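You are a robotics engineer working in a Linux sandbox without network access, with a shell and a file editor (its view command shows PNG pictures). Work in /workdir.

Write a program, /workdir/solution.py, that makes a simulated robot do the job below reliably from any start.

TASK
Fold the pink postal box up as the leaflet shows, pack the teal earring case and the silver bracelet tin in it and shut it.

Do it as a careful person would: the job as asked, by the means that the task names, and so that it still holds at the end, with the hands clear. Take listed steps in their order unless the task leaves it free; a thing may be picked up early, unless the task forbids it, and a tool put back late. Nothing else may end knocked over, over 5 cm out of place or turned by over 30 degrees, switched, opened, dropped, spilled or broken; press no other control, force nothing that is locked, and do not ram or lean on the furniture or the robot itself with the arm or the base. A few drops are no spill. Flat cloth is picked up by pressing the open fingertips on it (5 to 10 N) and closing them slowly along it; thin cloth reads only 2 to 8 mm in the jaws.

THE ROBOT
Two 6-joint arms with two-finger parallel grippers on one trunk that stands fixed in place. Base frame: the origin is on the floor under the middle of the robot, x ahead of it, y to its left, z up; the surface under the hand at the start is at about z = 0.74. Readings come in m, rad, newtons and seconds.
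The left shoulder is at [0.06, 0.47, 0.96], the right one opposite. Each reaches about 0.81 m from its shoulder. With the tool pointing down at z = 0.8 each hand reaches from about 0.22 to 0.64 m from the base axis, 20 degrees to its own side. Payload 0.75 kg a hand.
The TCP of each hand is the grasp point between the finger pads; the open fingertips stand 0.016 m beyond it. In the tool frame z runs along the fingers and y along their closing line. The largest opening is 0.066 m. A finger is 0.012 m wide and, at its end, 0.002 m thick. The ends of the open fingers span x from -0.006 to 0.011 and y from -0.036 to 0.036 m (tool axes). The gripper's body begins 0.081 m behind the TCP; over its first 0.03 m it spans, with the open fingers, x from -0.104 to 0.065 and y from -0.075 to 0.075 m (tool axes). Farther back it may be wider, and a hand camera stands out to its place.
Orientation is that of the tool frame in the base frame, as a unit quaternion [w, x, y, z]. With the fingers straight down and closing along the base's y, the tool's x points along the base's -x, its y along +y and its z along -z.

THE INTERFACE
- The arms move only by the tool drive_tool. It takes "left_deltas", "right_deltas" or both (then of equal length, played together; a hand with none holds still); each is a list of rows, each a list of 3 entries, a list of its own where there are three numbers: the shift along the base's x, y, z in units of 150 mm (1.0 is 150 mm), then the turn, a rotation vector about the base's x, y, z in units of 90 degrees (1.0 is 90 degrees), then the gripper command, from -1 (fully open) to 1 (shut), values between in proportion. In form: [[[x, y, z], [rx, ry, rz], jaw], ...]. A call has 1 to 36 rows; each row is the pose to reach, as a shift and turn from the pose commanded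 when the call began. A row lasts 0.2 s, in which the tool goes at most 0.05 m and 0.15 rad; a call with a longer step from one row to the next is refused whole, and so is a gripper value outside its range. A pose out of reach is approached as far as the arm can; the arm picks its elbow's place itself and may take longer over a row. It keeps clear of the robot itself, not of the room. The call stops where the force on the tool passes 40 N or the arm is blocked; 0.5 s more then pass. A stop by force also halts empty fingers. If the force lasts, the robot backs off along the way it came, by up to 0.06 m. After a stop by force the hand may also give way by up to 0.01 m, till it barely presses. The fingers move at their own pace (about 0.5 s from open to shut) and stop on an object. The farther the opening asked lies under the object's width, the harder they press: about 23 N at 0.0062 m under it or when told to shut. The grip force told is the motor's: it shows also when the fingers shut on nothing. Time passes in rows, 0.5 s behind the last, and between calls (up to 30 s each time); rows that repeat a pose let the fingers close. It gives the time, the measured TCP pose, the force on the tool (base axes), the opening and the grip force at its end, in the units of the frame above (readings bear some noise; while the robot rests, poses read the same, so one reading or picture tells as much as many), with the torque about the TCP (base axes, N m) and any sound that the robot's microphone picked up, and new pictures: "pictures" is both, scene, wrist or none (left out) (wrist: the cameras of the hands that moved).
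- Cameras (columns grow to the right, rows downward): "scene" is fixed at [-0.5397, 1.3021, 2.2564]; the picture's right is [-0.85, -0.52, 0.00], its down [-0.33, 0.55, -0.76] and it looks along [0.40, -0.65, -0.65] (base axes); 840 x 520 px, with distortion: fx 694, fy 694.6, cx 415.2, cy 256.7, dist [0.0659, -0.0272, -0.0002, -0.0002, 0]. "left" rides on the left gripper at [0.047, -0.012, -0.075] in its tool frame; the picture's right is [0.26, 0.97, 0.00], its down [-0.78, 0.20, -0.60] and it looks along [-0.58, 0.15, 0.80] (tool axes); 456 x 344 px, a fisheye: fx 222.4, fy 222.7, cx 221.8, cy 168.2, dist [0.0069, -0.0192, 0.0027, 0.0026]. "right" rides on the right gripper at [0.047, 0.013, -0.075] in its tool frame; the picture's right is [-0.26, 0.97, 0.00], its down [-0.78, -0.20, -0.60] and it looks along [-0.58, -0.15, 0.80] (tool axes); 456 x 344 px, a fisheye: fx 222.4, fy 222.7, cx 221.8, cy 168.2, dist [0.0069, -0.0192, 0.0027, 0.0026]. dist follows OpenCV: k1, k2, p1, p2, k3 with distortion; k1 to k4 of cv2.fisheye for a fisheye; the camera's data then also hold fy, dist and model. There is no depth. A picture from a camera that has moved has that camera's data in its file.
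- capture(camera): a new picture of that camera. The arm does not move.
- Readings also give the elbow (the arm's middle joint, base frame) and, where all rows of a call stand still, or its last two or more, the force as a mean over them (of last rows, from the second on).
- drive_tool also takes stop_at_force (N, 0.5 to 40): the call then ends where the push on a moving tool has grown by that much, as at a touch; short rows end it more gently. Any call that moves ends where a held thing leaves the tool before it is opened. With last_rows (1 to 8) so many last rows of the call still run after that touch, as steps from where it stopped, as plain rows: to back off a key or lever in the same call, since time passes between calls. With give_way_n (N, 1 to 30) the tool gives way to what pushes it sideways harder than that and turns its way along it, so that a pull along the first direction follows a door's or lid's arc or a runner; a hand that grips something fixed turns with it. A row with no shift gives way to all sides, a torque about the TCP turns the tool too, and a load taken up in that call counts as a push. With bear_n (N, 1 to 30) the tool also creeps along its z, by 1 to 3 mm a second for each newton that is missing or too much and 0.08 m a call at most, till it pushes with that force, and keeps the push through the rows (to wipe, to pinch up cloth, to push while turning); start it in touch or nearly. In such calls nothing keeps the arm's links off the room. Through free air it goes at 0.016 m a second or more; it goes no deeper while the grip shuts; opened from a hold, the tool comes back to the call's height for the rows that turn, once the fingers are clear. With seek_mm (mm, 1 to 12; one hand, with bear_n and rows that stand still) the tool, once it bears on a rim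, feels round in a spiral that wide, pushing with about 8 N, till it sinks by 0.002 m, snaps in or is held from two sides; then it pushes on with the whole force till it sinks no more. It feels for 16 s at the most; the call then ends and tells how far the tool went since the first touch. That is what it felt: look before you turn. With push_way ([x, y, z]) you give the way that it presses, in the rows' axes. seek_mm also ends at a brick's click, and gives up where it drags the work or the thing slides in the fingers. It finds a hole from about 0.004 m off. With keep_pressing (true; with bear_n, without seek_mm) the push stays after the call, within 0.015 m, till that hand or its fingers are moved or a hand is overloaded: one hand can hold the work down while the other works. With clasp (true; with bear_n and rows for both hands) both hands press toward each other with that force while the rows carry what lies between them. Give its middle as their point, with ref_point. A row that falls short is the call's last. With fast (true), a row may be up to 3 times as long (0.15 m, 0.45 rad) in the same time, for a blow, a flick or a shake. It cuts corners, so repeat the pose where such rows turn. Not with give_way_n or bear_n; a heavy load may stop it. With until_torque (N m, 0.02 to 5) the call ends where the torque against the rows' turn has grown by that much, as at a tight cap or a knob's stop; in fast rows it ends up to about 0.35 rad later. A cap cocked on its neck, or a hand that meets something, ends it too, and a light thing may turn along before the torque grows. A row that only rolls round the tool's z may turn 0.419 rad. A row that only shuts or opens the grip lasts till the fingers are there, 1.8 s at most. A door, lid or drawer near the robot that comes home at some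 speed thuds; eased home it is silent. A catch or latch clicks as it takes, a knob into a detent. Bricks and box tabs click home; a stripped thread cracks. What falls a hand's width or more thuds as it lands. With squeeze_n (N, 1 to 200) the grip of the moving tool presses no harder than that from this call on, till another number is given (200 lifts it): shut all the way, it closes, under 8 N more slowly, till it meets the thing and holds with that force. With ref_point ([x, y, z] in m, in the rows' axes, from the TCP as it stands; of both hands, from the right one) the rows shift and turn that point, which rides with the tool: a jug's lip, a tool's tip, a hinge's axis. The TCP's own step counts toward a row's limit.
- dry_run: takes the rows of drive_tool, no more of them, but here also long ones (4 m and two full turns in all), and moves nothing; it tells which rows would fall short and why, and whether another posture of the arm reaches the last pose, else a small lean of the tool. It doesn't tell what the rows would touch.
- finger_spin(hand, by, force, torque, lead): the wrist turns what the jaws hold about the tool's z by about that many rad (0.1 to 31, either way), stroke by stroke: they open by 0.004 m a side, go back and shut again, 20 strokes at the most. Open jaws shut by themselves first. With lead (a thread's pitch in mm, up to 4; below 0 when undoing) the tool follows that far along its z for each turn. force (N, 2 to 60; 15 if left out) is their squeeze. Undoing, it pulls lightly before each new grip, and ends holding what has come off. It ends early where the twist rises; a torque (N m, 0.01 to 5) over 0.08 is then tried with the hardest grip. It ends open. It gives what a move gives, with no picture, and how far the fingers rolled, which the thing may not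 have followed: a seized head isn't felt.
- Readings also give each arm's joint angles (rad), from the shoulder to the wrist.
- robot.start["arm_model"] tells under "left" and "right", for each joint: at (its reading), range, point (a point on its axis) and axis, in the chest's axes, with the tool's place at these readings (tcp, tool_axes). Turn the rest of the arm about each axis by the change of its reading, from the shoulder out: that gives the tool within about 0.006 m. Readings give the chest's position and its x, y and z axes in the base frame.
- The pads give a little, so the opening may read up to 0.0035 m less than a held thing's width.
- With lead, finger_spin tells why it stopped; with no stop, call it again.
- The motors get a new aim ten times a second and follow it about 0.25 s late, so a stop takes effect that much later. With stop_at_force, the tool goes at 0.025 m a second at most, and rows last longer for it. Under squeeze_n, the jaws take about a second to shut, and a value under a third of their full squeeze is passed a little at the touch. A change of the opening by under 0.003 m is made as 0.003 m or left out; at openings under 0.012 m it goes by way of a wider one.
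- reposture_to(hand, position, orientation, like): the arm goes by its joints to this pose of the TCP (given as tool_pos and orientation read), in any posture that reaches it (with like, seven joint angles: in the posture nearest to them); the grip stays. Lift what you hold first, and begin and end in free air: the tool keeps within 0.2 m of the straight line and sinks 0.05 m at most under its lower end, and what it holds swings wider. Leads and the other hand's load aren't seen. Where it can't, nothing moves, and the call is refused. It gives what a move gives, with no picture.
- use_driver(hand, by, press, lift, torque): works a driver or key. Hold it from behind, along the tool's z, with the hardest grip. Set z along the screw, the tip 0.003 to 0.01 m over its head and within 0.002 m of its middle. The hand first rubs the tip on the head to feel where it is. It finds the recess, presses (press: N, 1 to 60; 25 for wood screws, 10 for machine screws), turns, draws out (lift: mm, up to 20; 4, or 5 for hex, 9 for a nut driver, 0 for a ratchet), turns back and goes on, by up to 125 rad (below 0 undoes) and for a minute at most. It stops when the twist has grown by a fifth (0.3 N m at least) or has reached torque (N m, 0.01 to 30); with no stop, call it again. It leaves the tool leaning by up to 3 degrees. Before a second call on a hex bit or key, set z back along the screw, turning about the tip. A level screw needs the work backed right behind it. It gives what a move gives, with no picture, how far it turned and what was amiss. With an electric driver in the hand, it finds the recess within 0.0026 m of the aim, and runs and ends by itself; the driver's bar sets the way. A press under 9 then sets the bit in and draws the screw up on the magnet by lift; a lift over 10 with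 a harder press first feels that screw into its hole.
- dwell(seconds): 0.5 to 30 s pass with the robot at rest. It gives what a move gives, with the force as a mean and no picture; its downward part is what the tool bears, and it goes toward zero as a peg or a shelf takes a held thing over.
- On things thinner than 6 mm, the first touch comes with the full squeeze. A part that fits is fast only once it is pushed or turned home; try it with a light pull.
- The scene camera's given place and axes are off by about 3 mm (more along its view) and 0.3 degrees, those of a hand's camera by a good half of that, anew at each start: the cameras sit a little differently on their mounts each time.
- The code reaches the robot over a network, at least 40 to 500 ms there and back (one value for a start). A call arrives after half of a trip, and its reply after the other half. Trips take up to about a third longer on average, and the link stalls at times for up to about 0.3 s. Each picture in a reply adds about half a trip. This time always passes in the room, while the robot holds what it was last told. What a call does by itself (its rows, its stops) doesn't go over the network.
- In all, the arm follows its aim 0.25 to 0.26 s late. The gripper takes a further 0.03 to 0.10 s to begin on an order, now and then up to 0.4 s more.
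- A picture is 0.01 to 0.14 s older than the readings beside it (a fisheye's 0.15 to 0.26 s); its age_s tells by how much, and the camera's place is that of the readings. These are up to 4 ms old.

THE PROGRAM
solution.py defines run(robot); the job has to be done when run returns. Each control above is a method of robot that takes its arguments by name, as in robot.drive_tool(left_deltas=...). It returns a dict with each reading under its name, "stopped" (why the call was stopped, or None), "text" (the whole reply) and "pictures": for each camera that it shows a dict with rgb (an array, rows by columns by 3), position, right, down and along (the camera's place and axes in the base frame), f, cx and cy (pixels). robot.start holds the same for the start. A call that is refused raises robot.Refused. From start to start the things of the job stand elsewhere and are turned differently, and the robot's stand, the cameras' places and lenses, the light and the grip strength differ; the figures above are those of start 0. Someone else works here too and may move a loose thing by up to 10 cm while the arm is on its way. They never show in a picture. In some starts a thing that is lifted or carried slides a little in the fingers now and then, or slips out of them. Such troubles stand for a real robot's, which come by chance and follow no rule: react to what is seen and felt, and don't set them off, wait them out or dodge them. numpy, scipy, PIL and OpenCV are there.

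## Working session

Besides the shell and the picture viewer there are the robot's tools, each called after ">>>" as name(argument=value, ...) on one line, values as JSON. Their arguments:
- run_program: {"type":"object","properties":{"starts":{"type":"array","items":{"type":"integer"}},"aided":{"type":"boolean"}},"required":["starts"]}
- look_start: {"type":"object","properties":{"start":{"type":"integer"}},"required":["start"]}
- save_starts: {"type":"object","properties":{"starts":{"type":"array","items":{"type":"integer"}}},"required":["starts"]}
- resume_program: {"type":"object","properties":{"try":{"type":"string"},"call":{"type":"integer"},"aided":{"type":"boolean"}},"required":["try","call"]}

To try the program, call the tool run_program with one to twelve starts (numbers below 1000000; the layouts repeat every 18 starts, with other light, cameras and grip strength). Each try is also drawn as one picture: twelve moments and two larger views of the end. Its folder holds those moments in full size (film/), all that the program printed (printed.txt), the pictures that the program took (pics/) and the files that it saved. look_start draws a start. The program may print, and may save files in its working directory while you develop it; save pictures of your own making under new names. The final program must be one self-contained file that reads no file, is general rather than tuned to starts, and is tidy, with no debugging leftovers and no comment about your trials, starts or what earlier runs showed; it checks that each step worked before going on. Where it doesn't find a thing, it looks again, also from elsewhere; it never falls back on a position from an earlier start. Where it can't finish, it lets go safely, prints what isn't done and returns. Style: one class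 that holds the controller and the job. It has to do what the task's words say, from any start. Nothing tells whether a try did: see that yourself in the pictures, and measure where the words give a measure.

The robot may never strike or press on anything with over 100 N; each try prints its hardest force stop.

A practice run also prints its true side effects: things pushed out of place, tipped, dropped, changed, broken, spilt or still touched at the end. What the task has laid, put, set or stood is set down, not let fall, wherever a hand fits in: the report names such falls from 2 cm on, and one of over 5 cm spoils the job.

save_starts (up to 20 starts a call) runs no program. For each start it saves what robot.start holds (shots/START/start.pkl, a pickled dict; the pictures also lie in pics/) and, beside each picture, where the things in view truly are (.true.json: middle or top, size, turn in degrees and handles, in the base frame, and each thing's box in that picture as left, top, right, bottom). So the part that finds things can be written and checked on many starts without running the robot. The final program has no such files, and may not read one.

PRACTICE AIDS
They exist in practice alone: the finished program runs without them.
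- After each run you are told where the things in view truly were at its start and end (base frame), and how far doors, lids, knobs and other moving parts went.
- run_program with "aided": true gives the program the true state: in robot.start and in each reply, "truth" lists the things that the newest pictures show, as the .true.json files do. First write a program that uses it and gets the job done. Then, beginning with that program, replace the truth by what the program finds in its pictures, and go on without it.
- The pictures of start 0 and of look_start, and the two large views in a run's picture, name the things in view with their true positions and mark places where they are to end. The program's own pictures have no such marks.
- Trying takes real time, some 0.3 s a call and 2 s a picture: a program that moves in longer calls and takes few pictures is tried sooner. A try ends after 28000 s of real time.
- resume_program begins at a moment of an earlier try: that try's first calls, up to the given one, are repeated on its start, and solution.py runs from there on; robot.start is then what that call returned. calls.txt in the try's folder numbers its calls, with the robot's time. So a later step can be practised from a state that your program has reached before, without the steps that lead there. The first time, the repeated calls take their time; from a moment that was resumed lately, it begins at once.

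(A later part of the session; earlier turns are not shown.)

```bash
cd /workdir; grep -n "locate\|not where" runs/121_start1018/detail.txt | cut -c1-200; cat src/a_wmatch.py src/e_pack.py
```

```text
182:  locate #420 case 0.60 at 0.648,-0.131 err -3,4,0
183:  locate #420  tin 0.95 at 0.560,-0.109 err -3,4,14
186:  locate #422 case 0.67 at 0.647,-0.128 err -4,7,0
188:  locate #438 case 0.67 at 0.274,0.147 err -4,4,2
192:  locate #443  tin 0.88 at 0.559,-0.109 err -4,4,14
199:  locate #456  tin 0.58 at 0.556,-0.108 err -7,5,14
205:  locate #468  tin 0.81 at 0.558,-0.109 err -5,4,14
208:  locate #471  tin 0.67 at 0.562,-0.107 err -1,6,14
214:  locate #483  tin 0.78 at 0.559,-0.108 err -4,5,14
217:  locate #485  tin 0.77 at 0.561,-0.108 err -2,5,14
219:  locate #502  tin 1.23 at 0.288,0.084 err -3,5,-1
def oblong(x, y, a, b, z=0.):
    return np.array([(x + u * a / 2, y + v * b / 2, z) for u, v in ((-1, -1), (1, -1), (1, 1), (-1, 1))])


def match(views, layers, middle, span, yaws, cell, rim, eye=100 * EZ):
    """Find a shape from above. A layer is a quality of the pixels, a height, and the convex pieces that have that
    quality; they are seen from 'eye', which is given from the shape. Returns the pose and the contrast to the rim."""
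    radius = max(np.hypot(*piece[:, :2].T).max() + piece[:, 2].max() for *_, pieces in layers for piece in pieces)
    size = int((radius + rim) / cell) + 1
    axes = [m + np.arange(-(s // cell) - size, s // cell + size + 1) * cell for m, s in zip(middle, np.resize(span, 2))]
    grid, maps = np.stack(np.meshgrid(*axes, [0.], indexing='ij'), -1)[:, :, 0], []
    for quality, height, _ in layers:
        seen = sum(view.read(np.dstack([quality(view), np.ones_like(view.red)]) * (1 - view.hidden[..., None]),
                             view.project(grid + EZ * height)) for view in views)
        maps.append(seen[..., 0] / (seen[..., 1] + .2))
    disc, best = cv2.getStructuringElement(cv2.MORPH_ELLIPSE, (2 * int(rim / cell) + 1,) * 2), (-np.inf,)
    for yaw in yaws:
        score = 0
        for image, (*_, pieces) in zip(maps, layers):
            inside = np.zeros((2 * size + 1,) * 2, np.uint8)
            for piece in pieces:
                P = piece @ rot(EZ * yaw).T
                P = eye[:2] + (P[:, :2] - eye[:2]) * eye[2] / np.maximum(eye[2] - P[:, 2:], .4 * eye[2])
                cv2.fillConvexPoly(inside, cv2.convexHull(np.int32((P[:, ::-1] / cell + size) * 16)), 1, shift=4)
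            ring = cv2.dilate(inside, disc) - inside
            template = np.float32(inside / max(inside.sum(), 1) - ring / max(ring.sum(), 1))
            score = score + cv2.matchTemplate(image, template, cv2.TM_CCORR)
        i, j = np.unravel_index(score.argmax(), score.shape)
        if score[i, j] > best[0]:
            best = score[i, j], pose(grid[i + size, j + size] + EZ * TABLE, rot(EZ * yaw))
    return best[1], best[0] / len(layers)


def match_case(view, middle, top, span, cell):
    """The earring case is teal beside the cross of its ribbon."""
    layer = lambda view: view.teal, top, [oblong(x, y, .023, .023) for x, y in product((-.0155, .0155), repeat=2)]
    return match([view], [layer], middle, span, np.radians(np.arange(0, 90, 2)), cell, .004)


def match_tin(view, middle, top, span, cell):
    """The tin's lid is paler than what lies beside it, all round, and has a red ring on it."""
    steps = np.arange(-span, span, cell)
    grid = np.array(list(product(middle[0] + steps, middle[1] + steps, [top])))

    def drop(quality, *radii):
        image = np.dstack([quality, 1 - view.hidden])
        a, b = (view.read(image, view.project(grid[:, None] + CIRCLE * radius * MM)) for radius in radii)
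        seen = a[..., 1] * b[..., 1]
        return (np.tanh(a[..., 0] - b[..., 0]) * seen).mean(1) / (.6 * seen.mean(1) + .4)

    pale, red = view.pale / .15, np.maximum(view.red, 0) / .1
    score = (drop(pale, 24.5, 31.5) + drop(pale, 26.5, 29.5)) / 2 + (drop(red, 19, 24.5) + drop(red, 19, 13.5)) / 4
    return pose([*grid[score.argmax(), :2], TABLE]), score.max()


# The things to be packed: how each is found, the least score of that, and the degrees between its grips.
ITEMS = {'earring case': Item(match_case, .37, 90), 'bracelet tin': Item(match_tin, .68, 15)}



    # ---------------------------------------------------------------- packing

    def ground(self, P):
        """Height of what lies under points: the box's floor, the pad or the desk."""
        on = [(np.abs(apply(inv(T), P))[..., :2] < half).all(-1)
              for T, half in ((self.box, (.085, .06)), (self.pad, np.divide(PAD[:2], 2)))]
        return TABLE + np.select(on, (CARD, PAD[2]), 0)

    def locate(self, name, view, near, span):
        """Take an item's pose from a view, if it shows there."""
        item, T = ITEMS[name], pose(near)
        for reach, cell in ((span, .0025), (.014, .0008)):
            T, score = item.match(view, T[:2, 3], self.ground(T[:3, 3]) + ITEM_HEIGHT, reach, cell)
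        self.note('locate', name, view, T, score)
        if score < item.least or any(np.linalg.norm((self.box @ U - T)[:2, 3]) < .035 for U in self.packed.values()):
            return False
        self.items[name], half = raised(T, self.ground(T[:3, 3]) - TABLE), ITEM_WIDTH / 2 * (EX + EY)
        self.blocks[name] = self.items[name], -half, half + ITEM_HEIGHT * EZ
        return True

    def find(self, name):
        """Look for an item where it was last, on the pad, and round about from farther off; returns the view of it."""
        last = self.items.get(name, self.pad)[:3, 3]
        around = [(.28, last + reach * way) for reach in (.09, .2) for way in CIRCLE[::6]]
        for distance, target in [(.22, last), (.32, last), (.26, self.pad[:3, 3]), *around]:
            spots = self.viewpoints(apply(inv(self.box), target), (distance,))
            eyes = apply(self.box @ spots.paths[:, 0], self.mount['left'][:3, 3])
            slant = np.linalg.norm((eyes - target)[:, :2], axis=1)
            plan = self.choose(self.box, spots._replace(costs=spots.costs + (3 * slant / distance) ** 2))
            if plan.cost < 12:
                self.travel(plan.hand, self.box @ spots.paths[plan.path, 0], OPEN, pictures='wrist')
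                view = self.view(plan.hand)
                if self.locate(name, view, target, .25):
                    return view
        raise Stuck(f'the {name} is not to be seen')

    def handling(self, places, grips, costs, touching):
        """Task of coming down with each of the grips on each of the places (item poses in the box frame)."""
        T = (places[:, None] @ grips).reshape(-1, 4, 4)
        return self.task(np.stack([raised(T, .07), T], 1), costs.ravel(), np.full(2, OPEN), [{}, {}], touching)

    def pack(self, name):
        """Set an item down on the box's floor. One that is gripped more aslant than the box allows
        comes down on an edge and turns flat between the fingers."""
        T, low, high = self.blocks['pad']
        self.blocks['pad'] = T, low - .01 * EZ, np.r_[high[:2], -.005]      # sunk: it bars the box, not the fingers
        if self.stowed(name):
            return
        del self.blocks[name]
        x, y, _ = (inv(self.box) @ self.items[name])[:3, 3]
        if abs(x) < .075 and abs(y) < .05:
            side = np.sign(next((-T[0, 3] for T in self.packed.values()), x))
            return self.drag(np.array([x, y, 0]), np.array([side * BERTH, .003, 0]))
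        lean, ramp = np.array(list(product(range(-50, 51, 10), (0, -7, 7)))).T
        grips = by_tip(EZ * (3 + np.abs(ramp[:, None]) / 2) * MM, turn(EX, ramp) @ DOWN @ turn(EY, lean))
        turns = pose(R=turn(EZ, np.arange(0, 360, ITEMS[name].turn)))
        slant = (lean / 50) ** 2 + (ramp / 5) ** 2
        take = self.handling(inv(self.box) @ self.items[name] @ turns, grips, np.zeros((len(turns), len(grips))), .02)
        h = self.choose(self.box, take).hand
        effort = np.full((len(turns), len(grips)), 99.)
        order, cost = self.ranked(h, self.box, take)
        effort.flat[take.picks[order]] = cost
        change = effort.min(0) + ((lean[:, None] - lean) / 17) ** 2 + 99 * (ramp[:, None] != ramp)
        taken = [T[0, 3] for T in self.packed.values()]
        beside = [-np.sign(x) * np.clip(ITEM_WIDTH + .011 - abs(x), BERTH, .046) for x in taken]
        places = np.array([pose((x, .003, CARD), turn(EZ, yaw)) for yaw in (0, 180) for x in beside or (-BERTH, BERTH)])
        put = self.handling(places, grips, np.tile(change.min(1) + slant, (len(places), 1)), .02)
        put = put._replace(hands=[h], costs=put.costs - put.costs.min())
        path = self.arrange(put).path
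        place, j = divmod(put.picks[path], len(grips))
        x = places[place, 0, 3]
        k = change[j].argmin()
        self.note('pack', h, lean[k], lean[j], ramp[k], effort.min(0)[k])
        if effort[:, k].min() > 12:
            raise Stuck(f'the {name} is out of reach')
        self.park(OTHER[h])
        self.take(h, name, turns[effort[:, k].argmin()] @ grips[k])
        self.travel(h, self.box @ raised(put.paths[path, 1], .11), pictures='wrist')
        self.look(h)
        inward = self.box[:3, 0] * (np.sign(x) * BERTH - x)
        self.set_down(h, self.box @ put.paths[path, 1], grips[j], abs(lean[k] - lean[j]), inward)
        self.stowed(name)

    def drag(self, start, goal):
        """Draw an item that lies in the box to its place, under a fingertip."""
        task = self.holds([(*(start + .012 * unit(goal - start))[:2] / MM, 0)], height=CARD + ITEM_HEIGHT)
        paths = np.concatenate([task.paths, pose(goal - start) @ task.paths], 1)
        task, presses = self.task(paths, task.costs, np.zeros(2), [{}, {}], .012), self.presses()
        plan = self.arrange(task, presses)
        self.hold(OTHER[plan.hand], presses.paths[plan.others[0], -1], 9)
        self.hold(plan.hand, task.paths[plan.path, 0], 4)
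        self.show('drag', plan.hand)
        self.run_stroke(plan.hand, [(task.paths[plan.path, 1], 0., 2 * unit(goal - start) - 4 * EZ)], .02)
        self.show('drag', plan.hand)

    def stowed(self, name):
        """Look for an item, and count it as packed if it lies on the box's floor, clear of wings and flap."""
        view = self.find(name)
        if np.linalg.norm((self.items[name] - self.box)[:2, 3]) < .08:
            self.look(view.hand)
        else:
            for other in ITEMS.keys() - {name, *self.packed}:
                self.locate(other, view, self.items[name][:3, 3], .2)
        T = inv(self.box) @ self.items[name]
        if (np.abs(T[:2, 3] - (0, .006)) < (.041, .021)).all():
            self.packed[name] = T
            del self.blocks[name]
        return name in self.packed

    def take(self, h, name, grip):
        """Look at an item from just above it, grip it and lift it."""
        before = self.items[name]
        self.travel(h, raised(before @ grip @ pose(-.035 * EZ), .04), OPEN, pictures='wrist')
        seen = self.locate(name, self.view(h), before[:3, 3], .05)
        self.blocks.pop(name, None)
        off = gap(self.items[name], before)
        off[5] = (off[5] + np.pi / 4) % (np.pi / 2) - np.pi / 4
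        if not seen or np.linalg.norm(off[:2]) > .02 or abs(off[5]) > .25:
            raise Stuck(f'the {name} is not where it was')
        T = shifted(before, off) @ grip
        self.move(h, raised(T, .025))
        self.settle(h)
        self.move(h, T, .04)
        self.settle(h, 2 * MM, 1)
        self.move(h, T, .3, 0., rest=5)
        self.show('grip', h)
        if abs(self.now[h + '_grip_width'] - ITEM_WIDTH) > .008:
            raise Stuck(f'the {name} is not in the fingers')
        self.load = Load(h, name, T, grip)
        self.move(h, raised(T, .04))

    def set_down(self, h, T, grip, tilt=0, shift=np.zeros(3)):
        """Lower the load to the hand pose T, press it flat, shift it just above the ground and let it go."""
        self.move(h, raised(T, .012 + ITEM_WIDTH * np.sin(np.radians(tilt)) / 2))
        self.settle(h)
        if self.now[h + '_grip_width'] < ITEM_WIDTH - .012:
            raise Stuck(f'the {self.load.name} has slipped out')
        self.move(h, T, .02, push=(0, 0, -3 - tilt / 6), rest=4)
        if np.linalg.norm(shift) > .002:
            ways, T = (raised(T, .003), pose(shift) @ raised(T, .003)), pose(shift) @ T
            self.follow(h, [(U, 0., np.zeros(3)) for U in ways] + [(T, 0., -2 * EZ)], .02, 3)
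        self.show('down', h)
        self.items[self.load.name], self.load = T @ inv(grip), None
        self.move(h, T, .3, self.now[h + '_grip_width'] + .008, rest=4)
        self.show('free', h)
        self.move(h, raised(T, .11))

    def put_back(self):
        """Set what a hand still holds down where it was taken; what has fallen is sought under the hand."""
        h, name, source, grip = self.load
        if self.now[h + '_grip_width'] > ITEM_WIDTH - .012:
            self.move(h, raised(self.tool(h), .03), width=0.)
            self.travel(h, raised(source, .05))
            self.set_down(h, source, grip)
        else:
            self.items[name], self.load = slid(self.tool(h) @ inv(grip)), None
            self.move(h, raised(self.tool(h), .08), width=OPEN)
```

```bash
cd /workdir; cat src/f_job.py src/d_fold.py
```

```text
    # ---------------------------------------------------------------- the job

    def stand(self):
        """Take the poses that the hands have come to as their commands."""
        with suppress(Stuck):
            self.sync({h: self.ik(h, self.reading(h)) for h in HANDS})

    def back_off(self, h):
        """Draw a hand back along its fingers or, where that has no room, another way."""
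        T, g, width = self.tool(h), OTHER[h], min(self.now[h + '_grip_width'] * 1.5 + .012, OPEN)
        shifts = [.08 * EZ, *(.05 * CIRCLE[::3] + .06 * EZ), *(.06 * CIRCLE[::3])]
        paths = pose([(.01 * EZ - .04 * T[:3, 2], .06 * (EZ - T[:3, 2]))] + [(d / 3, d) for d in shifts]) @ T
        P, r = self.balls(h, paths, width)
        card = card_clearance(apply(inv(self.box), P), r, self.angles)
        crowding = self.crowding(h, paths.reshape(-1, 1, 4, 4), width, g, self.tool(g)[None], self.width[g])
        cost = (np.maximum(0, .015 - self.room_clearance(P, r)) / .01) ** 2 + (np.maximum(0, -card) / .02) ** 2 \
            + crowding.reshape(-1, 2) / 2 + np.minimum(self.posture_cost(self.ik(h, paths)) / 5, 3)
        cost = cost.sum(1) + np.repeat([0, .5, 1, 2], [1, 1, 8, 8])
        for i in np.argsort(cost)[:3]:
            self.note('off', h, i, cost.round(1))
            with suppress(Stuck):
                return self.follow(h, [(U, width, np.zeros(3)) for U in (T, T, *paths[i])])
            self.stand()

    def recover(self):
        """After a stop: draw both hands back from the card and from each other, and make their commands known again."""
        self.stand()
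        with suppress(Stuck):
            for h in filter(self.held.get, HANDS):
                self.move(h, self.tool(h), push=-12 * EZ)
        for h in sorted(HANDS, key=lambda h: (self.held[h], -self.tool(h)[2, 3])):
            self.held[h] = False
            if self.load and self.load.hand == h:
                self.put_back()
            else:
                self.back_off(h)
        self.sync(dict(self.aim))

    def attempt(self, what, action):
        """Whether an action ran to its end; if not, the hands are free again."""
        try:
            action()
            return True
        except Stuck as trouble:
            print(f'{what}: {trouble}')
        for h in HANDS:
            self.mishaps[h].append(inv(self.box) @ self.tool(h))
        for _ in range(3):
            try:
                self.recover()
                return False
            except Stuck as trouble:
                print(f'drawing back: {trouble}')
        raise Stuck('the hands do not come free')

    def achieve(self, what, done, action, tries=5):
        """Do a step, and do it again until it is seen to have worked. False if the front wall comes open meanwhile."""
        self.mishaps, locked = {h: [] for h in HANDS}, self.locked
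        for _ in range(tries):
            if done():
                return True
            self.note('step', what)
            self.former = dict(self.angles)
            self.attempt(what, action)
            if not any(self.attempt('looking at the box', self.inspect) for _ in range(3)):
                raise Stuck('the box cannot be made out')
            if locked and not self.locked:
                return False
        if not done():
            raise Stuck(f'{what} did not work')
        return True

    def steps(self):
        """The leaflet's steps: what is to be done, the test of it, and the action."""
        def reaches(least, *names):
            return lambda: self.bent(*names) >= least

        far = sorted(((1, '+'), (-1, '-')), key=lambda side: -side[0] * self.box[0, 0])
        for k, mark in far:
            spots = [(-k * x, y, 0) for x in (5, 30, 55) for y in (-40, -20, 0, 20, 40)]
            yield 'raising a side', reaches(84.5, 'side' + mark), \
                partial(self.fold_flap, 'side' + mark, (-40, -20, 0, 20, 40), spots, 89, 153)
        for _, mark in far[::-1]:
            for ear, least, goal, first in (('back ear', 82, 90, 163), ('front ear', 78, 85, 155)):
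                yield 'turning an ear in', reaches(least, ear + mark), partial(self.fold_ear, ear + mark, goal, first)
        lifted, rolled = (reaches(least, *ROLL) for least in (11, 255))
        yield 'lifting the inner wall', lifted, self.lift_inner
        yield 'locking the inner wall', lambda: bool(self.locked), \
            lambda: self.pinch_front() if rolled() else self.roll_front() if lifted() else self.lift_inner()
        wings = []
        for k, mark in far:
            spots = [(-k * x, y, 0) for x in (-10, 20, 50) for y in (140, 160, 180, 200, 220)]
            wings.append(('raising a wing', reaches(91, 'wing' + mark),
                          partial(self.fold_flap, 'wing' + mark, [20 * k], spots, 97, 167)))
        yield from wings
        spots = [(x, y, 0) for x in (-30, 0, 30) for y in (135, 150, 165)]
        yield 'raising the flap', reaches(42, 'flap'), \
            partial(self.fold_flap, 'flap', (-30, -15, 0, 15, 30), spots, 52, 104, 68)
        yield from wings       # a wing that has been brushed outward would land on the side wall
        yield 'raising the back wall', reaches(15, 'back'), self.raise_back
        for name in ITEMS:
            yield 'packing the ' + name, partial(self.packed.__contains__, name), partial(self.pack, name)
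        tucked, home = (reaches(least, 'back', 'lid') for least in (160, 176))
        yield 'shutting the lid', home, lambda: self.press_lid() if tucked() else self.shut()

    def work(self):
        undone = [('finding the blank',), ('folding, packing and shutting the box',)]
        try:
            if not any(self.attempt('finding the blank', self.survey) for _ in range(3)):
                raise Stuck('the blank is not found')
            for _ in range(4):
                undone = list(self.steps())
                while undone and self.achieve(*undone[0]):
                    del undone[0]
                if not undone:
                    break
            else:
                raise Stuck('the front wall does not stay locked')
            print('The box is folded, packed and shut.')
        except Stuck as trouble:
            print(f'Given up: {trouble}. Not done:', ', '.join(step[0] for step in undone))
        for clear in [self.recover] * bool(undone) + [partial(self.park, h) for h in HANDS]:
            try:
                clear()
            except Stuck as trouble:
                print(f'drawing back: {trouble}')

    # ---------------------------------------------------------------- folding

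    def run_stroke(self, h, ways, speed=.06, rest=2):
        """Follow ways of (pose, opening, push) that are given in the box frame."""
        return self.follow(h, [(self.box @ T, width, self.box[:3, :3] @ push) for T, width, push in ways], speed, rest)

    def stroke_task(self, stroke, ways, states, touching):
        rim = np.unique(np.concatenate([outline_points({**self.angles, **state}) for state in states]).round(3), axis=0)
        poses, widths, _ = zip(*ways)
        task = self.task(np.stack(poses, 1), stroke.costs, np.array(widths), states, touching)
        return task._replace(sweep=rim[rim[:, 2] > .012])

    def begin(self, stroke, marks, states, touching, spots, force=22, askew=0., later=()):
        """Plan a stroke, hold the box down with one hand, and bring the other over the first mark.
        The plan leaves room for the holding hand's later tasks."""
        def above():
            T, *rest = marks[0]()
            return raised(T, .07), *rest

        task = self.stroke_task(stroke, [mark() for mark in [above, *marks]], states[:1] + states, touching)
        holds = self.holds(spots, states)
        along = apply(inv(stroke.frame) @ holds.paths[:, 0], EZ * TIP)[:, 1] / MM
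        coupling = askew * (np.float32(along - stroke.grid[task.picks, :1]) / 35) ** 2
        plan = self.arrange(task, holds._replace(coupling=coupling), *later)
        h, stroke.pick = plan.hand, task.picks[plan.path]
        self.note('stroke', stroke.grid[stroke.pick], holds.paths[plan.others[0], 0])
        self.hold(OTHER[h], holds.paths[plan.others[0], 0], force)
        T, width, _ = above()
        self.travel(h, self.box @ T, width, pictures='wrist')
        self.look(h)
        return h

    def peak(self, name, angle, goal, first):
        """How far to bend a crease over: a second time by as much more as it sprang back too far."""
        return self.peaks[name] + np.clip((goal - angle) / .65, 0, 18) if name in self.peaks else first

    def bent(self, *names):
        return sum(self.angles[name] for name in names)

    def handles(self):
        """The walls that the box can be taken by."""
        return [name for name in ('side+', 'side-') if self.angles[name] > 70] + ['front'] * bool(self.locked)

    def carrying(self, way):
        """The task of sliding the box along a way: by a wall that stands or, while it is flat, under a fingertip.
        The front wall is the last choice, since each pinch works its tabs up a little."""
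        strokes = {wall: Stroke(CREASES[wall], (-30, 0, 30), (0, 10, -10)) for wall in self.handles()}
        out = {wall: -3.4 if wall == 'front' else 35 / np.tan(np.radians(self.angles[wall])) for wall in strokes}
        ways = [stroke.at(out[wall], 42, finger=0, depth=16)[0] for wall, stroke in strokes.items()]
        costs = [stroke.costs + 3 * (wall == 'front') for wall, stroke in strokes.items()]
        grips = self.task(np.concatenate(ways)[:, None], np.concatenate(costs), np.array([.04]), [{}], .06) \
            if ways else self.holds([(0, 30, 0)])
        return grips._replace(paths=inv(way[0]) @ way @ grips.paths, widths=np.resize(grips.widths, len(way)))

    def slide(self, way):
        task = self.carrying(way)
        plan = self.choose(self.box, task)
        h, path = plan.hand, task.paths[plan.path]
        self.note('slide', plan, gap(way[-1], way[0])[[0, 1, 5]])
        self.park(OTHER[h])
        if self.handles():
            self.travel(h, self.box @ raised(path[0], .06), .04, pictures='wrist')
            self.look(h)
            self.move(h, self.box @ path[0])
            self.settle(h, 2 * MM)
            self.move(h, self.box @ path[0], .1, 0., rest=4)
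            path = raised(self.box @ path, .002)
            self.follow(h, [(T, 0., np.zeros(3)) for T in path], .07)
            self.box = way[-1]
            self.follow(h, [(T, .04, np.zeros(3)) for T in (path[-1], path[-1], raised(path[-1], .07))], .1)
        else:
            self.hold(h, path[0], 10)
            self.follow(h, [(T, 0., -10 * EZ) for T in self.box @ path], .05)
            self.box = way[-1]
        self.inspect(.012)
        if self.handles() and np.linalg.norm(gap(self.box, way[-1]) * np.repeat([1, .15], 3)) > .025:
            self.barred.append(way[-1])

    def tip(self, h, stroke):
        """Where the working fingertip is, in mm out from the stroke's crease and up."""
        T = inv(self.box @ stroke.frame) @ self.tool(h)
        return (T[:3, 3] - by_tip(np.zeros(3), T[:3, :3], stroke.y)[:3, 3])[::2] / MM

    def lift_edge(self, h, stroke, edge, peak, room, force):
        """Set a fingertip down beside the edge of flat card, push on that edge and take it up by friction."""
        stroke.offset = np.zeros(2)
        self.run_stroke(h, [stroke.at(edge + room, 8)])
        self.settle(h)
        self.run_stroke(h, [stroke.at(edge + room, -1.5), stroke.at(edge + room, -1.5, push=(0, -4))], .02, 3)
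        stroke.offset[1] = np.clip(self.tip(h, stroke)[1] + 1.5, -2.5, 2.5)
        self.run_stroke(h, [stroke.at(edge, -1.5, push=(-force, -2))], .01, 3)
        stroke.offset[0] = np.clip(self.tip(h, stroke)[0] + 1 - edge, -4, 4)
        self.note('edge', stroke.offset.round(1), force)
        rise = [stroke.arc(a, edge, force + a / 30, min(a / 6, 2.2), 1.5) for a in np.linspace(0, peak, 16)]
        self.run_stroke(h, rise, .04, 0)
        self.show('lift', h, stroke.y)
        self.run_stroke(h, [stroke.arc(peak, edge + 20), stroke.arc(20, edge + 24)])

    def prise(self, h, stroke, names, length, peak):
        """Lift flat card till it stays up far enough for a finger to get under it."""
        for room, force, more in ((5, 9, 0), (8, 12, 3), (5, 7, 6), (7, 10, 10)):
            if self.bent(*names) < 12:
                self.loose.update({name: (0, 60 / len(names)) for name in names})
                self.angles.update({name: peak / 3 / len(names) for name in names})
                self.lift_edge(h, stroke, length, peak + more, room, force)
                self.look(h)
        if self.bent(*names) < 12:
            raise Stuck('the card does not come up')

    def fold_flap(self, name, stations, spots, goal, first, lane=np.inf):
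        """Fold a flap over so far that it springs back to the goal."""
        length, start = OUTLINES[name][:, 0].max() / MM, self.angles[name]
        stroke, peak = Stroke(CREASES[name], stations, (10, 17, 3), lane=lane), self.peak(name, start, goal, first)
        angles = np.maximum([0, 45, 90, (90 + peak) / 2, peak], start - 42)
        marks = [partial(stroke.arc, a, length - 12 if a > angles[0] else length + 18) for a in angles]
        h = self.begin(stroke, marks, [{name: max(a, start)} for a in angles], .08, spots, 26, len(stations) > 1)
        self.prise(h, stroke, [name], length, 75)
        low = max(self.angles[name] - 42, 3)
        self.loose[name] = (0, 110)
        self.loose.update({ear: (-45, 0) for ear in LINKS if PANELS[ear][0] == name and 'ear' in ear})
        under = [stroke.arc(low + a, length - depth) for a, depth in ((0, 3), (10, 7), (22, 11), (36, 15))]
        self.run_stroke(h, [stroke.arc(low, length + 12)])
        self.run_stroke(h, under, .04, 0)
        over, lead = [stroke.arc(a, length - 12) for a in np.linspace(low + 47, peak, 8)], 0
        self.run_stroke(h, over, .08, 6)
        for _ in range(6):
            out, up = self.tip(h, stroke) - stroke.offset
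            reached = np.degrees(np.arctan2(up, out)) % 360 + 1.5
            self.note('reached', round(reached), round(lead), fmt(self.now[h + '_contact_force']))
            self.show('over', h, stroke.y)
            if reached > peak - 1.5 or lead == 30 or np.linalg.norm(self.now[h + '_contact_force']) > 22:
                break
            lead = min(lead + .9 * (peak - reached), lead + 8, 30)
            self.run_stroke(h, [stroke.arc(peak + lead, length - 12)], .08, 6)
        if reached < peak - 3:
            self.call('dwell', seconds=20)      # a crease also sets with time
        self.peaks[name], self.angles[name] = reached, goal
        away = [stroke.arc(50, length + 20), stroke.arc(70, length + 60)]
        self.run_stroke(h, [stroke.arc(peak + lead, length - 12)] * 8 + over[::-1] + away, .12, 0)

    def fold_ear(self, name, goal, first):
        """Grip an ear from above and turn it about its crease till it lies on its side wall."""
        wall = PANELS[name][0]
        stroke = Stroke(panel_frames({**self.angles, name: 0})[name], (0,), (0,), (-24, -16, -8, 0, 8, 16))
        up = np.sign(stroke.frame[2, 1])

        def grip(angle, width=0., height=0., side=self.angles[wall]):
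            _, _, lean, flip = stroke.grid[stroke.pick].T
            R = turn(EZ, up * lean) @ turn(EX, 90 * up) @ turn(EZ, 90 + 90 * flip)
            T = pose(np.array([40, up * (8 + height), 0]) * MM - R @ TIP_MIDDLE, R)
            return panel_frames({wall: side, name: angle})[name] @ T, width * MM, np.zeros(3)

        start = self.angles[name]
        peak = self.peak(name, start, goal, first)
        angles = np.linspace(start, peak, 6)
        marks = [partial(grip, a, 36 * (a == start)) for a in angles] + [partial(grip, goal, 20, 60)]
        spots = [(x, y, 0) for x in (-50, -25, 0, 25, 50) for y in (-30, 0, 30)]
        h = self.begin(stroke, marks, [{name: a} for a in [*angles, goal]], .06, spots, 16)
        self.loose[name] = (start, 110)
        self.run_stroke(h, [grip(start, 36, 30), grip(start, 36)], .1)
        self.settle(h, 2 * MM)
        self.run_stroke(h, [grip(start)], .1, 4)
        self.show('grip', h)
        over = [grip(a, side=min(self.angles[wall], 88)) for a in np.linspace(start, peak, 12)]
        self.run_stroke(h, over[:7], .1, 0)
        for _ in range(2):
            self.run_stroke(h, over[7:], .1, 10)
            self.show('over', h)
            self.run_stroke(h, over[:6:-1], .1, 0)
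        self.peaks[name], self.angles[name] = peak, goal
        self.run_stroke(h, [grip(goal + 4, side=93)], .1)
        self.run_stroke(h, [grip(goal + 4, 20, up, 91) for up in (0, 60)], .1, 0)

    def lift_inner(self):
        """Lift the inner wall's edge off the table; it bends at the two creases of the wall's top."""
        stroke = Stroke(CREASES['top'] @ pose(3.5 * MM * EX), (-8, 0, 8), (10, 17, 3))
        marks = [partial(stroke.arc, 0, 78), partial(stroke.arc, 66, 66)]
        h = self.begin(stroke, marks, [{}, {'top': 66}], .08, FLOOR_BACK, 26, 1)
        self.prise(h, stroke, ['top', 'inner'], 59.6, 66)

    def presses(self):
        """Ways to press on the front wall's ridge, the better the broader the fingers are where they neither slip off
        it nor rest on the wall beside it. Fingers that point into its seam get caught there.
        The soft arm is commanded well below the ridge."""
        task = self.holds([(x, RIDGE[1] / MM, 0) for x in (-65, -45, 45, 65)], [ROLLED], RIDGE[2])
        P = apply(task.paths[:, 0], np.r_[FINGER, FINGER * (1, -1, 1)])
        outer, inner = (P[np.arange(len(P)), (P @ (0, slope, 1)).argmin(1)] for slope in (.35, -.15))
        span = np.minimum((inner - outer)[:, 1:2], .012)
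        middle = inner + unit((outer - inner) * (0, 1, 1) - 1e-6 * EY) * (span - .0035) / 2
        paths = pose((RIDGE - middle) * (0, 1, 1))[:, None] @ task.paths
        costs = task.costs + (np.maximum(0, .007 - span[:, 0]) / .003) ** 2 \
            + (np.maximum(0, paths[:, 0, 1, 2] / paths[:, 0, 2, 2] - .4) / .25) ** 2
        return task._replace(paths=np.concatenate([raised(paths, -.05), paths], 1), costs=costs, widths=np.zeros(2))

    @staticmethod
    def front_stroke():
        return Stroke(CREASES['front'], (-30, -15, 0, 15, 30), (0,), (-30, -20, -10, 0, 10, 20, 30), 76)

    def roll_front(self):
        """Push the front wall upright, roll the inner wall over the ears and pinch it to the slots."""
        stroke = self.front_stroke()

        def behind(angle, radius, ramp, width):
            """Way with the inner fingertip on a circle round the front wall's crease."""
            a = np.radians(angle)
            return stroke.at(radius * np.cos(a), radius * np.sin(a), ramp, width, finger=-1)

        if self.bent(*ROLL) < 85:
            bent = self.bent('top', 'inner')
            low, reach = max(self.angles['front'] + bent / 2 - 9, 2), 120 * np.cos(np.radians(bent + 15) / 2) - 13
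            under = ((0, 30, 37), (1, 11, 37), (8, 4, 39))
            rise = np.linspace((low + 20, reach - 2), (100, reach - 13), 7)
            lead = [partial(behind, low + a, reach + r, ramp, 0) for a, r, ramp in under]
            lead += [partial(behind, a, r, 44, np.clip(a - 30, 0, 48)) for a, r in rise]
            lead += [partial(stroke.at, -24, 86, 42, 48, finger=-1)]
            states, marks = [{}, {'front': 50}, {'front': 90}], lead[:1] + lead[5::4]
        else:
            lead = [partial(stroke.at, *p) for p in (
                (115, 30, 45, 56), (52, 29, 45, 58), (42, 31, 45, 52), (33, 36, 45, 46), (18, 45, 42, 48))]
            states, marks = [{}, {'front': 55}, {'front': 60}], lead[:1] + lead[1::2]
        roll = [partial(stroke.at, 2, *p) for p in ((47, 35, 50), (48, 35, 39), (52, 38, 26), (43, 36, 25, (0, -6)),
                                                    (35, 35, 25, (0, -8)), (24, 18, 28), (8, 0, 28))]
        states += [{'front': 90, 'top': top, 'inner': inner} for top, inner in ((25, 45), (45, 45), (90, 45), (90, 70))]
        presses = self.presses()
        h = self.begin(stroke, marks + roll[::2], states, .085, FLOOR_BACK, later=[presses])
        self.loose.update(front=(0, 90), inner=(10, 90), top=(10, 90))
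        self.run_stroke(h, [lead[0]()])
        self.settle(h, 2 * MM)
        for way in lead[1:] + roll:
            self.run_stroke(h, [way()], .05, 1)
            self.show('roll', h, stroke.y)
        self.lock_tabs(h, stroke, presses)

    def pinch_front(self):
        """Take up an inner wall that stays rolled in but is not locked."""
        stroke, presses = self.front_stroke(), self.presses()
        marks = [partial(stroke.at, 14, up, 0, 40) for up in (45, 10)]
        h = self.begin(stroke, marks + [partial(stroke.at, 70, 60, 40)], [{}, {}], .085, FLOOR_BACK, later=[presses])
        self.run_stroke(h, [mark() for mark in marks])
        self.lock_tabs(h, stroke, presses)

    def lock_tabs(self, h, stroke, presses):
        """Hand h pinches the inner wall to the front wall, and the other presses it home. A wall that is not locked
        springs up between the fingers, so the box is held down again before they leave it."""
        g = OTHER[h]
        hold = inv(self.box) @ self.true_pose(g, self.aim[g])
        self.loose = {}
        self.angles.update(ROLLED)
        for width in (7, 0, 0):
            if self.now[h + '_grip_width'] > .0105:
                self.run_stroke(h, [stroke.at(2, 8, 0, 24), stroke.at(-3.4, 15, 0, width, (0, 3))], .03, 4)
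                self.show('pinch', h)
        self.run_stroke(h, [stroke.at(-3.4, 14, 0, self.width[h] / MM)], .03, 3)
        if self.now[h + '_grip_width'] < .012:
            self.push[h] = -EZ / 2
            try:
                self.press_wall(h, stroke, presses)
            except Stuck as trouble:
                print(f'pressing the inner wall home: {trouble}')
                self.stand()
                self.push[h] = -EZ / 2
                self.back_off(g)
        if self.clicks > 1:
            self.locked = ROLLED
        else:
            self.loose.update(front=(40, 90), inner=(10, 90), top=(10, 90))
            if not self.held[g]:
                self.hold(g, hold, 22)
        away = ((4, 16, 0, 28), (4, 32, 2, 52), (6, 46, 19, 60), (30, 50, 40, 66), (70, 60, 40, 66), (75, 110, 30, 66))
        self.run_stroke(h, [stroke.at(*p) for p in away], .07, 0)

    def press_wall(self, h, stroke, presses):
        """Press on the top of the wall that hand h pinches till both tabs click; h sweeps them across their slots.
        Each new try is nearer to the ridge's brink, unless the finger has slipped over it."""
        g, pinch = OTHER[h], self.width[h] / MM
        here = Task((inv(self.box) @ self.tool(h))[None, None], np.zeros(1), np.full(1, .01), None, [h])
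        plan = self.choose(self.box, here, presses)
        U = presses.paths[plan.others[0], -1]
        self.note('stroke', [plan.cost], U)
        self.travel(g, raised(self.box @ U, .06), 0., pictures='wrist')
        self.look(g)
        shift = -self.tool(h)[:3, 3] @ self.box[:3, 1]
        for _ in range(6):
            T = self.box @ pose((shift + self.tool(h)[:3, 3] @ self.box[:3, 1]) * EY) @ U
            self.move(g, raised(T, .008))
            self.settle(g)
            for forces in ((6, 11, 16), (22,), (28,), (33,)):
                bears = self.bear_down(g, T, forces)
                for width in (15, pinch) if bears and self.clicks < 2 else ():
                    self.run_stroke(h, [stroke.at(-3.4, 14, 0, width)], .1, 4)
                    self.show('sweep', h)
            if bears and self.clicks > 1:
                self.run_stroke(h, [stroke.at(-3.4, 14, 0, 15)], .1, 4)
                self.move(g, T, .02, push=-24 * EZ)
                self.call('dwell', seconds=20)      # the creases set with the tabs fully home
            self.note('press', bears, self.clicks)
            self.follow(g, [(raised(T, up), 0., np.zeros(3)) for up in (.002, .012)], .05)
            if self.clicks > 1:
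                break
            shift += 2.5 * MM if bears else -2 * MM
        self.move(g, raised(T, .08))

    def bear_down(self, h, T, forces):
        """Press harder and harder till the tabs are home; False if the finger slips off."""
        floor = T[2, 3] - .007
        for force in forces:
            if self.clicks < 2 and np.linalg.norm(self.now[h + '_contact_force']) < 30 and self.tool(h)[2, 3] > floor:
                self.move(h, T, .02, push=-force * EZ)
                self.show('pinch', h)
        return self.tool(h)[2, 3] > floor

    def raise_back(self):
        """Grip the lid's flap and pull the back wall upright by it."""
        stroke = Stroke(CREASES['back'], (-20, 0, 20), (0,), (-25, -12, 0, 12, 25))
        flap = self.angles['flap']

        def grip(back, width=0., up=0.):
            a, bent = np.radians(back), flap + 15 - back / 2
            return stroke.at(171.3 * np.cos(a), 171.3 * np.sin(a), 90 - back - bent, width, finger=0, depth=-16 - up)

        marks = (0, 30, 55, 78)
        h = self.begin(stroke, [lambda a=a: grip(a, 50 * (a == 0)) for a in marks], [{'back': a} for a in marks], .08,
                       [(x, y, 0) for x in (-30, 0, 30) for y in (-10, 10)], 16)
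        self.loose.update(back=(0, 50), lid=(0, 20), flap=(30, 70))
        self.run_stroke(h, [grip(0, 50, 45), grip(0, 50)], .1)
        self.settle(h, 2 * MM)
        self.run_stroke(h, [grip(0)], .1, 4)
        self.run_stroke(h, [grip(a) for a in np.linspace(0, 80, 12)], .08, 8)
        self.show('up', h)
        self.run_stroke(h, [grip(a) for a in np.linspace(70, 38, 4)], .08, 0)
        self.run_stroke(h, [grip(38, 30), grip(38, 30, 60)], .1, 0)
        self.angles['back'] = 28.
```

```bash
cd /workdir/dev; cat tin6.py; cat tin3.py | head -50; cat tp.py
```

```text
from tin4 import *
name=list(ITEMS)[int(sys.argv[1])]
A=[f for f in pickle.load(open('/tmp/loc.pkl','rb')) if f['name']==name]
def new(v,c,top,span=.25):
    for reach,cell in ((span,.0025),(.014,.0008)): T,s=ITEMS[name].match(v,c[:2],top,reach,cell); c=T[:3,3]
    return c[:2],s
if 'tin' in name:
    for f in R:
        v=relit(f,None); c=np.array(f['truth']['centre']); top=c[2]+.009; print(f['n'],new(v,c+[.045,-.012,0],top))
    print('corner',new(relit(R[0],None),np.array([.615,-.426,0]),.758,.06))
out={}
for i,f in enumerate(A[::3 if 'tin' in name else 4]):
    for seed in (None,i):
        v=relit(f,seed); c=np.array(f['truth']['centre']); top=c[2]+.009
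        p,s=new(v,c,top); out.setdefault(seed is None,[]).append((np.abs(p-c[:2]).max()<.016,s,np.linalg.norm(p-f['T'][:2,3])*1e3,f['contrast']))
for k,a in out.items():
    a=np.array(a,float); ok=a[:,0]>0; o=np.argsort(a[ok,1])[:10]
    print(k,len(a),'ok',ok.sum(),a[ok,1][o].round(2),'old',a[ok,3][o].round(2),'\n  false',np.sort(a[~ok,1]).round(2),'vs old mm',np.percentile(a[ok,2],[50,90,98]).round(1))
"""collect all tin sightings of the dev runs"""
from dev2 import *
S=[]
for d in sorted(glob.glob('/workdir/runs/*_start*')):
    if int(d.split('/')[-1][:3])<70 or not os.path.exists(d+'/fits.pkl'): continue
    try: F=pickle.load(open(d+'/fits.pkl','rb'))
    except Exception as e: continue
    for f in F:
        if f['what']=='locate' and f.get('truth'):
            f['run']=d.split('/')[-1]; S.append(f)
pickle.dump(S,open('/tmp/loc.pkl','wb'))
for n in ITEMS:
    A=[f for f in S if f['name']==n]; ok=[np.abs(f['T'][:2,3]-f['truth']['centre'][:2]).max()<.016 for f in A]
    print(n,len(A),sum(ok),len({f['run'].split('_')[1] for f in A}))
    print([(f['run'],f['n'],round(float(f['contrast']),2)) for f,o in zip(A,ok) if not o])
from dev2 import *
import re
for f in sorted(sum([glob.glob(f'/workdir/runs/{int(r):03d}_start*') for r in sys.argv[1:]],[])):
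    L,_=pickle.load(open(f+'/log.pkl','rb')); D=open(f+'/detail.txt').read()
    m=re.findall(r'press #(\d+) (\w+) (\d)',D); 
    if not m: continue
    n=int(m[-1][0]); E={e[3]['n']:e for e in L[1:]}
    e=E[n-2] if n-2 in E else None
    if e is None: continue
    B=e[3]['tpose']; hs=sorted(HANDS,key=lambda h:e[2][h+'_grip_width']); g=hs[0]; T=inv(B)@e[3]['tool'][g]
    P=apply(T,np.r_[FINGER,FINGER*(1,-1,1)])[[0,1,2,3,12,13,14,15]]; i=P[:,2].argmin()
    print(f[14:],len(m),'top after',round(E[min(n+8,max(E))][3]['tang']['top']),'end',round(L[-1][3]['tang']['top']),'z',fmt(T[:3,2],1),'x',fmt(T[:3,0],1),'low',fmt(P[i]*1e3,1),'yspan',fmt([P[:,1].min()*1e3,P[:,1].max()*1e3],1),'F',fmt(B[:3,:3].T@e[2][g+'_contact_force']))
```

```bash
cd /workdir; for s in 1018 1027 1029 1030 1033 1035 1036 1037 1038 1039 1041 1043; do echo "$s: $(grep 'locate' runs/121_start$s/detail.txt | awk '{printf "%s %s; ", $3,$4}')"; done; cd dev; python3 tp.py 121
```

```text
1018: case 0.60; tin 0.95; case 0.67; case 0.67; tin 0.88; tin 0.58; tin 0.81; tin 0.67; tin 0.78; tin 0.77; tin 1.23; 
1027: case 0.68; tin 1.26; case 0.74; case 0.66; tin 1.33; tin 1.28; tin 1.10; 
1029: case 0.68; tin 1.34; case 0.69; case 0.69; tin 1.33; tin 1.36; tin 1.24; 
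1030: case 0.65; tin 1.31; case 0.63; case 0.63; tin 1.33; tin 1.32; tin 1.25; 
1033: case 0.67; tin 0.98; case 0.75; case 0.67; tin 1.09; tin 1.26; tin 1.15; 
1035: case 0.61; tin 1.06; case 0.77; case 0.67; tin 1.01; tin 1.02; tin 1.35; 
1036: case 0.65; tin 1.31; case 0.72; case 0.63; tin 1.31; tin 1.33; tin 1.23; 
1037: case 0.68; tin 1.29; case 0.67; case 0.66; tin 1.31; tin 1.21; tin 1.31; 
1038: case 0.66; tin 1.37; case 0.74; case 0.67; tin 1.36; tin 1.37; tin 1.31; 
1039: case 0.65; tin 1.35; case 0.65; case 0.66; tin 1.26; tin 1.36; tin 1.30; 
1041: case 0.61; tin 1.33; case 0.74; case 0.70; tin 1.14; tin 1.20; tin 1.07; 
1043: case 0.69; tin 1.12; case 0.68; case 0.66; tin 1.03; tin 1.07; tin 1.15; 
121_start1018 1 top after 92 end 91 z 0.5,-0.0,-0.8 x -0.8,0.0,-0.5 low -68.5,-51.2,60.0 yspan -55.3,-51.2 F -2,3,14
121_start1027 1 top after 82 end 81 z -0.1,-0.1,-1.0 x 0.7,0.7,-0.2 low 67.6,-52.5,60.0 yspan -59.9,-49.6 F -2,-0,23
121_start1029 1 top after 91 end 90 z -0.7,-0.0,-0.7 x 0.0,-1.0,0.0 low 62.3,-45.6,59.7 yspan -56.7,-45.6 F -4,6,16
121_start1030 1 top after 91 end 90 z 0.4,-0.0,-0.9 x -0.0,-1.0,-0.0 low -74.3,-59.6,58.6 yspan -59.8,-48.6 F 3,-1,13
121_start1033 1 top after 90 end 90 z -0.3,-0.2,-0.9 x 0.6,-0.8,0.0 low 64.5,-50.1,58.4 yspan -61.0,-50.1 F 0,2,12
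121_start1035 1 top after 91 end 91 z 0.1,-0.1,-1.0 x 0.7,0.7,0.0 low -68.8,-59.0,59.9 yspan -61.7,-50.9 F -2,2,9
121_start1036 1 top after 92 end 91 z -0.6,-0.2,-0.7 x 0.3,-0.9,0.0 low 65.3,-48.2,59.8 yspan -59.5,-48.2 F 0,-2,16
121_start1037 1 top after 88 end 87 z -0.3,-0.2,-0.9 x 0.6,-0.8,0.0 low 43.9,-56.4,60.6 yspan -67.3,-56.4 F -6,-7,9
121_start1038 1 top after 94 end 94 z 0.0,-0.2,-1.0 x -0.8,0.5,-0.1 low 70.6,-52.6,61.1 yspan -61.6,-52.6 F -3,-4,15
121_start1039 1 top after 92 end 92 z -0.3,-0.5,-0.8 x 0.9,-0.5,-0.0 low 52.1,-58.6,59.2 yspan -61.5,-53.0 F 0,1,13
121_start1041 1 top after 89 end 88 z -0.4,-0.4,-0.8 x -0.6,0.8,-0.0 low 63.3,-54.5,59.5 yspan -65.1,-54.5 F -0,-4,12
121_start1043 1 top after 80 end 79 z 0.4,0.0,-0.9 x 0.0,-1.0,-0.0 low -46.4,-62.5,60.0 yspan -62.5,-51.5 F -1,2,21
```

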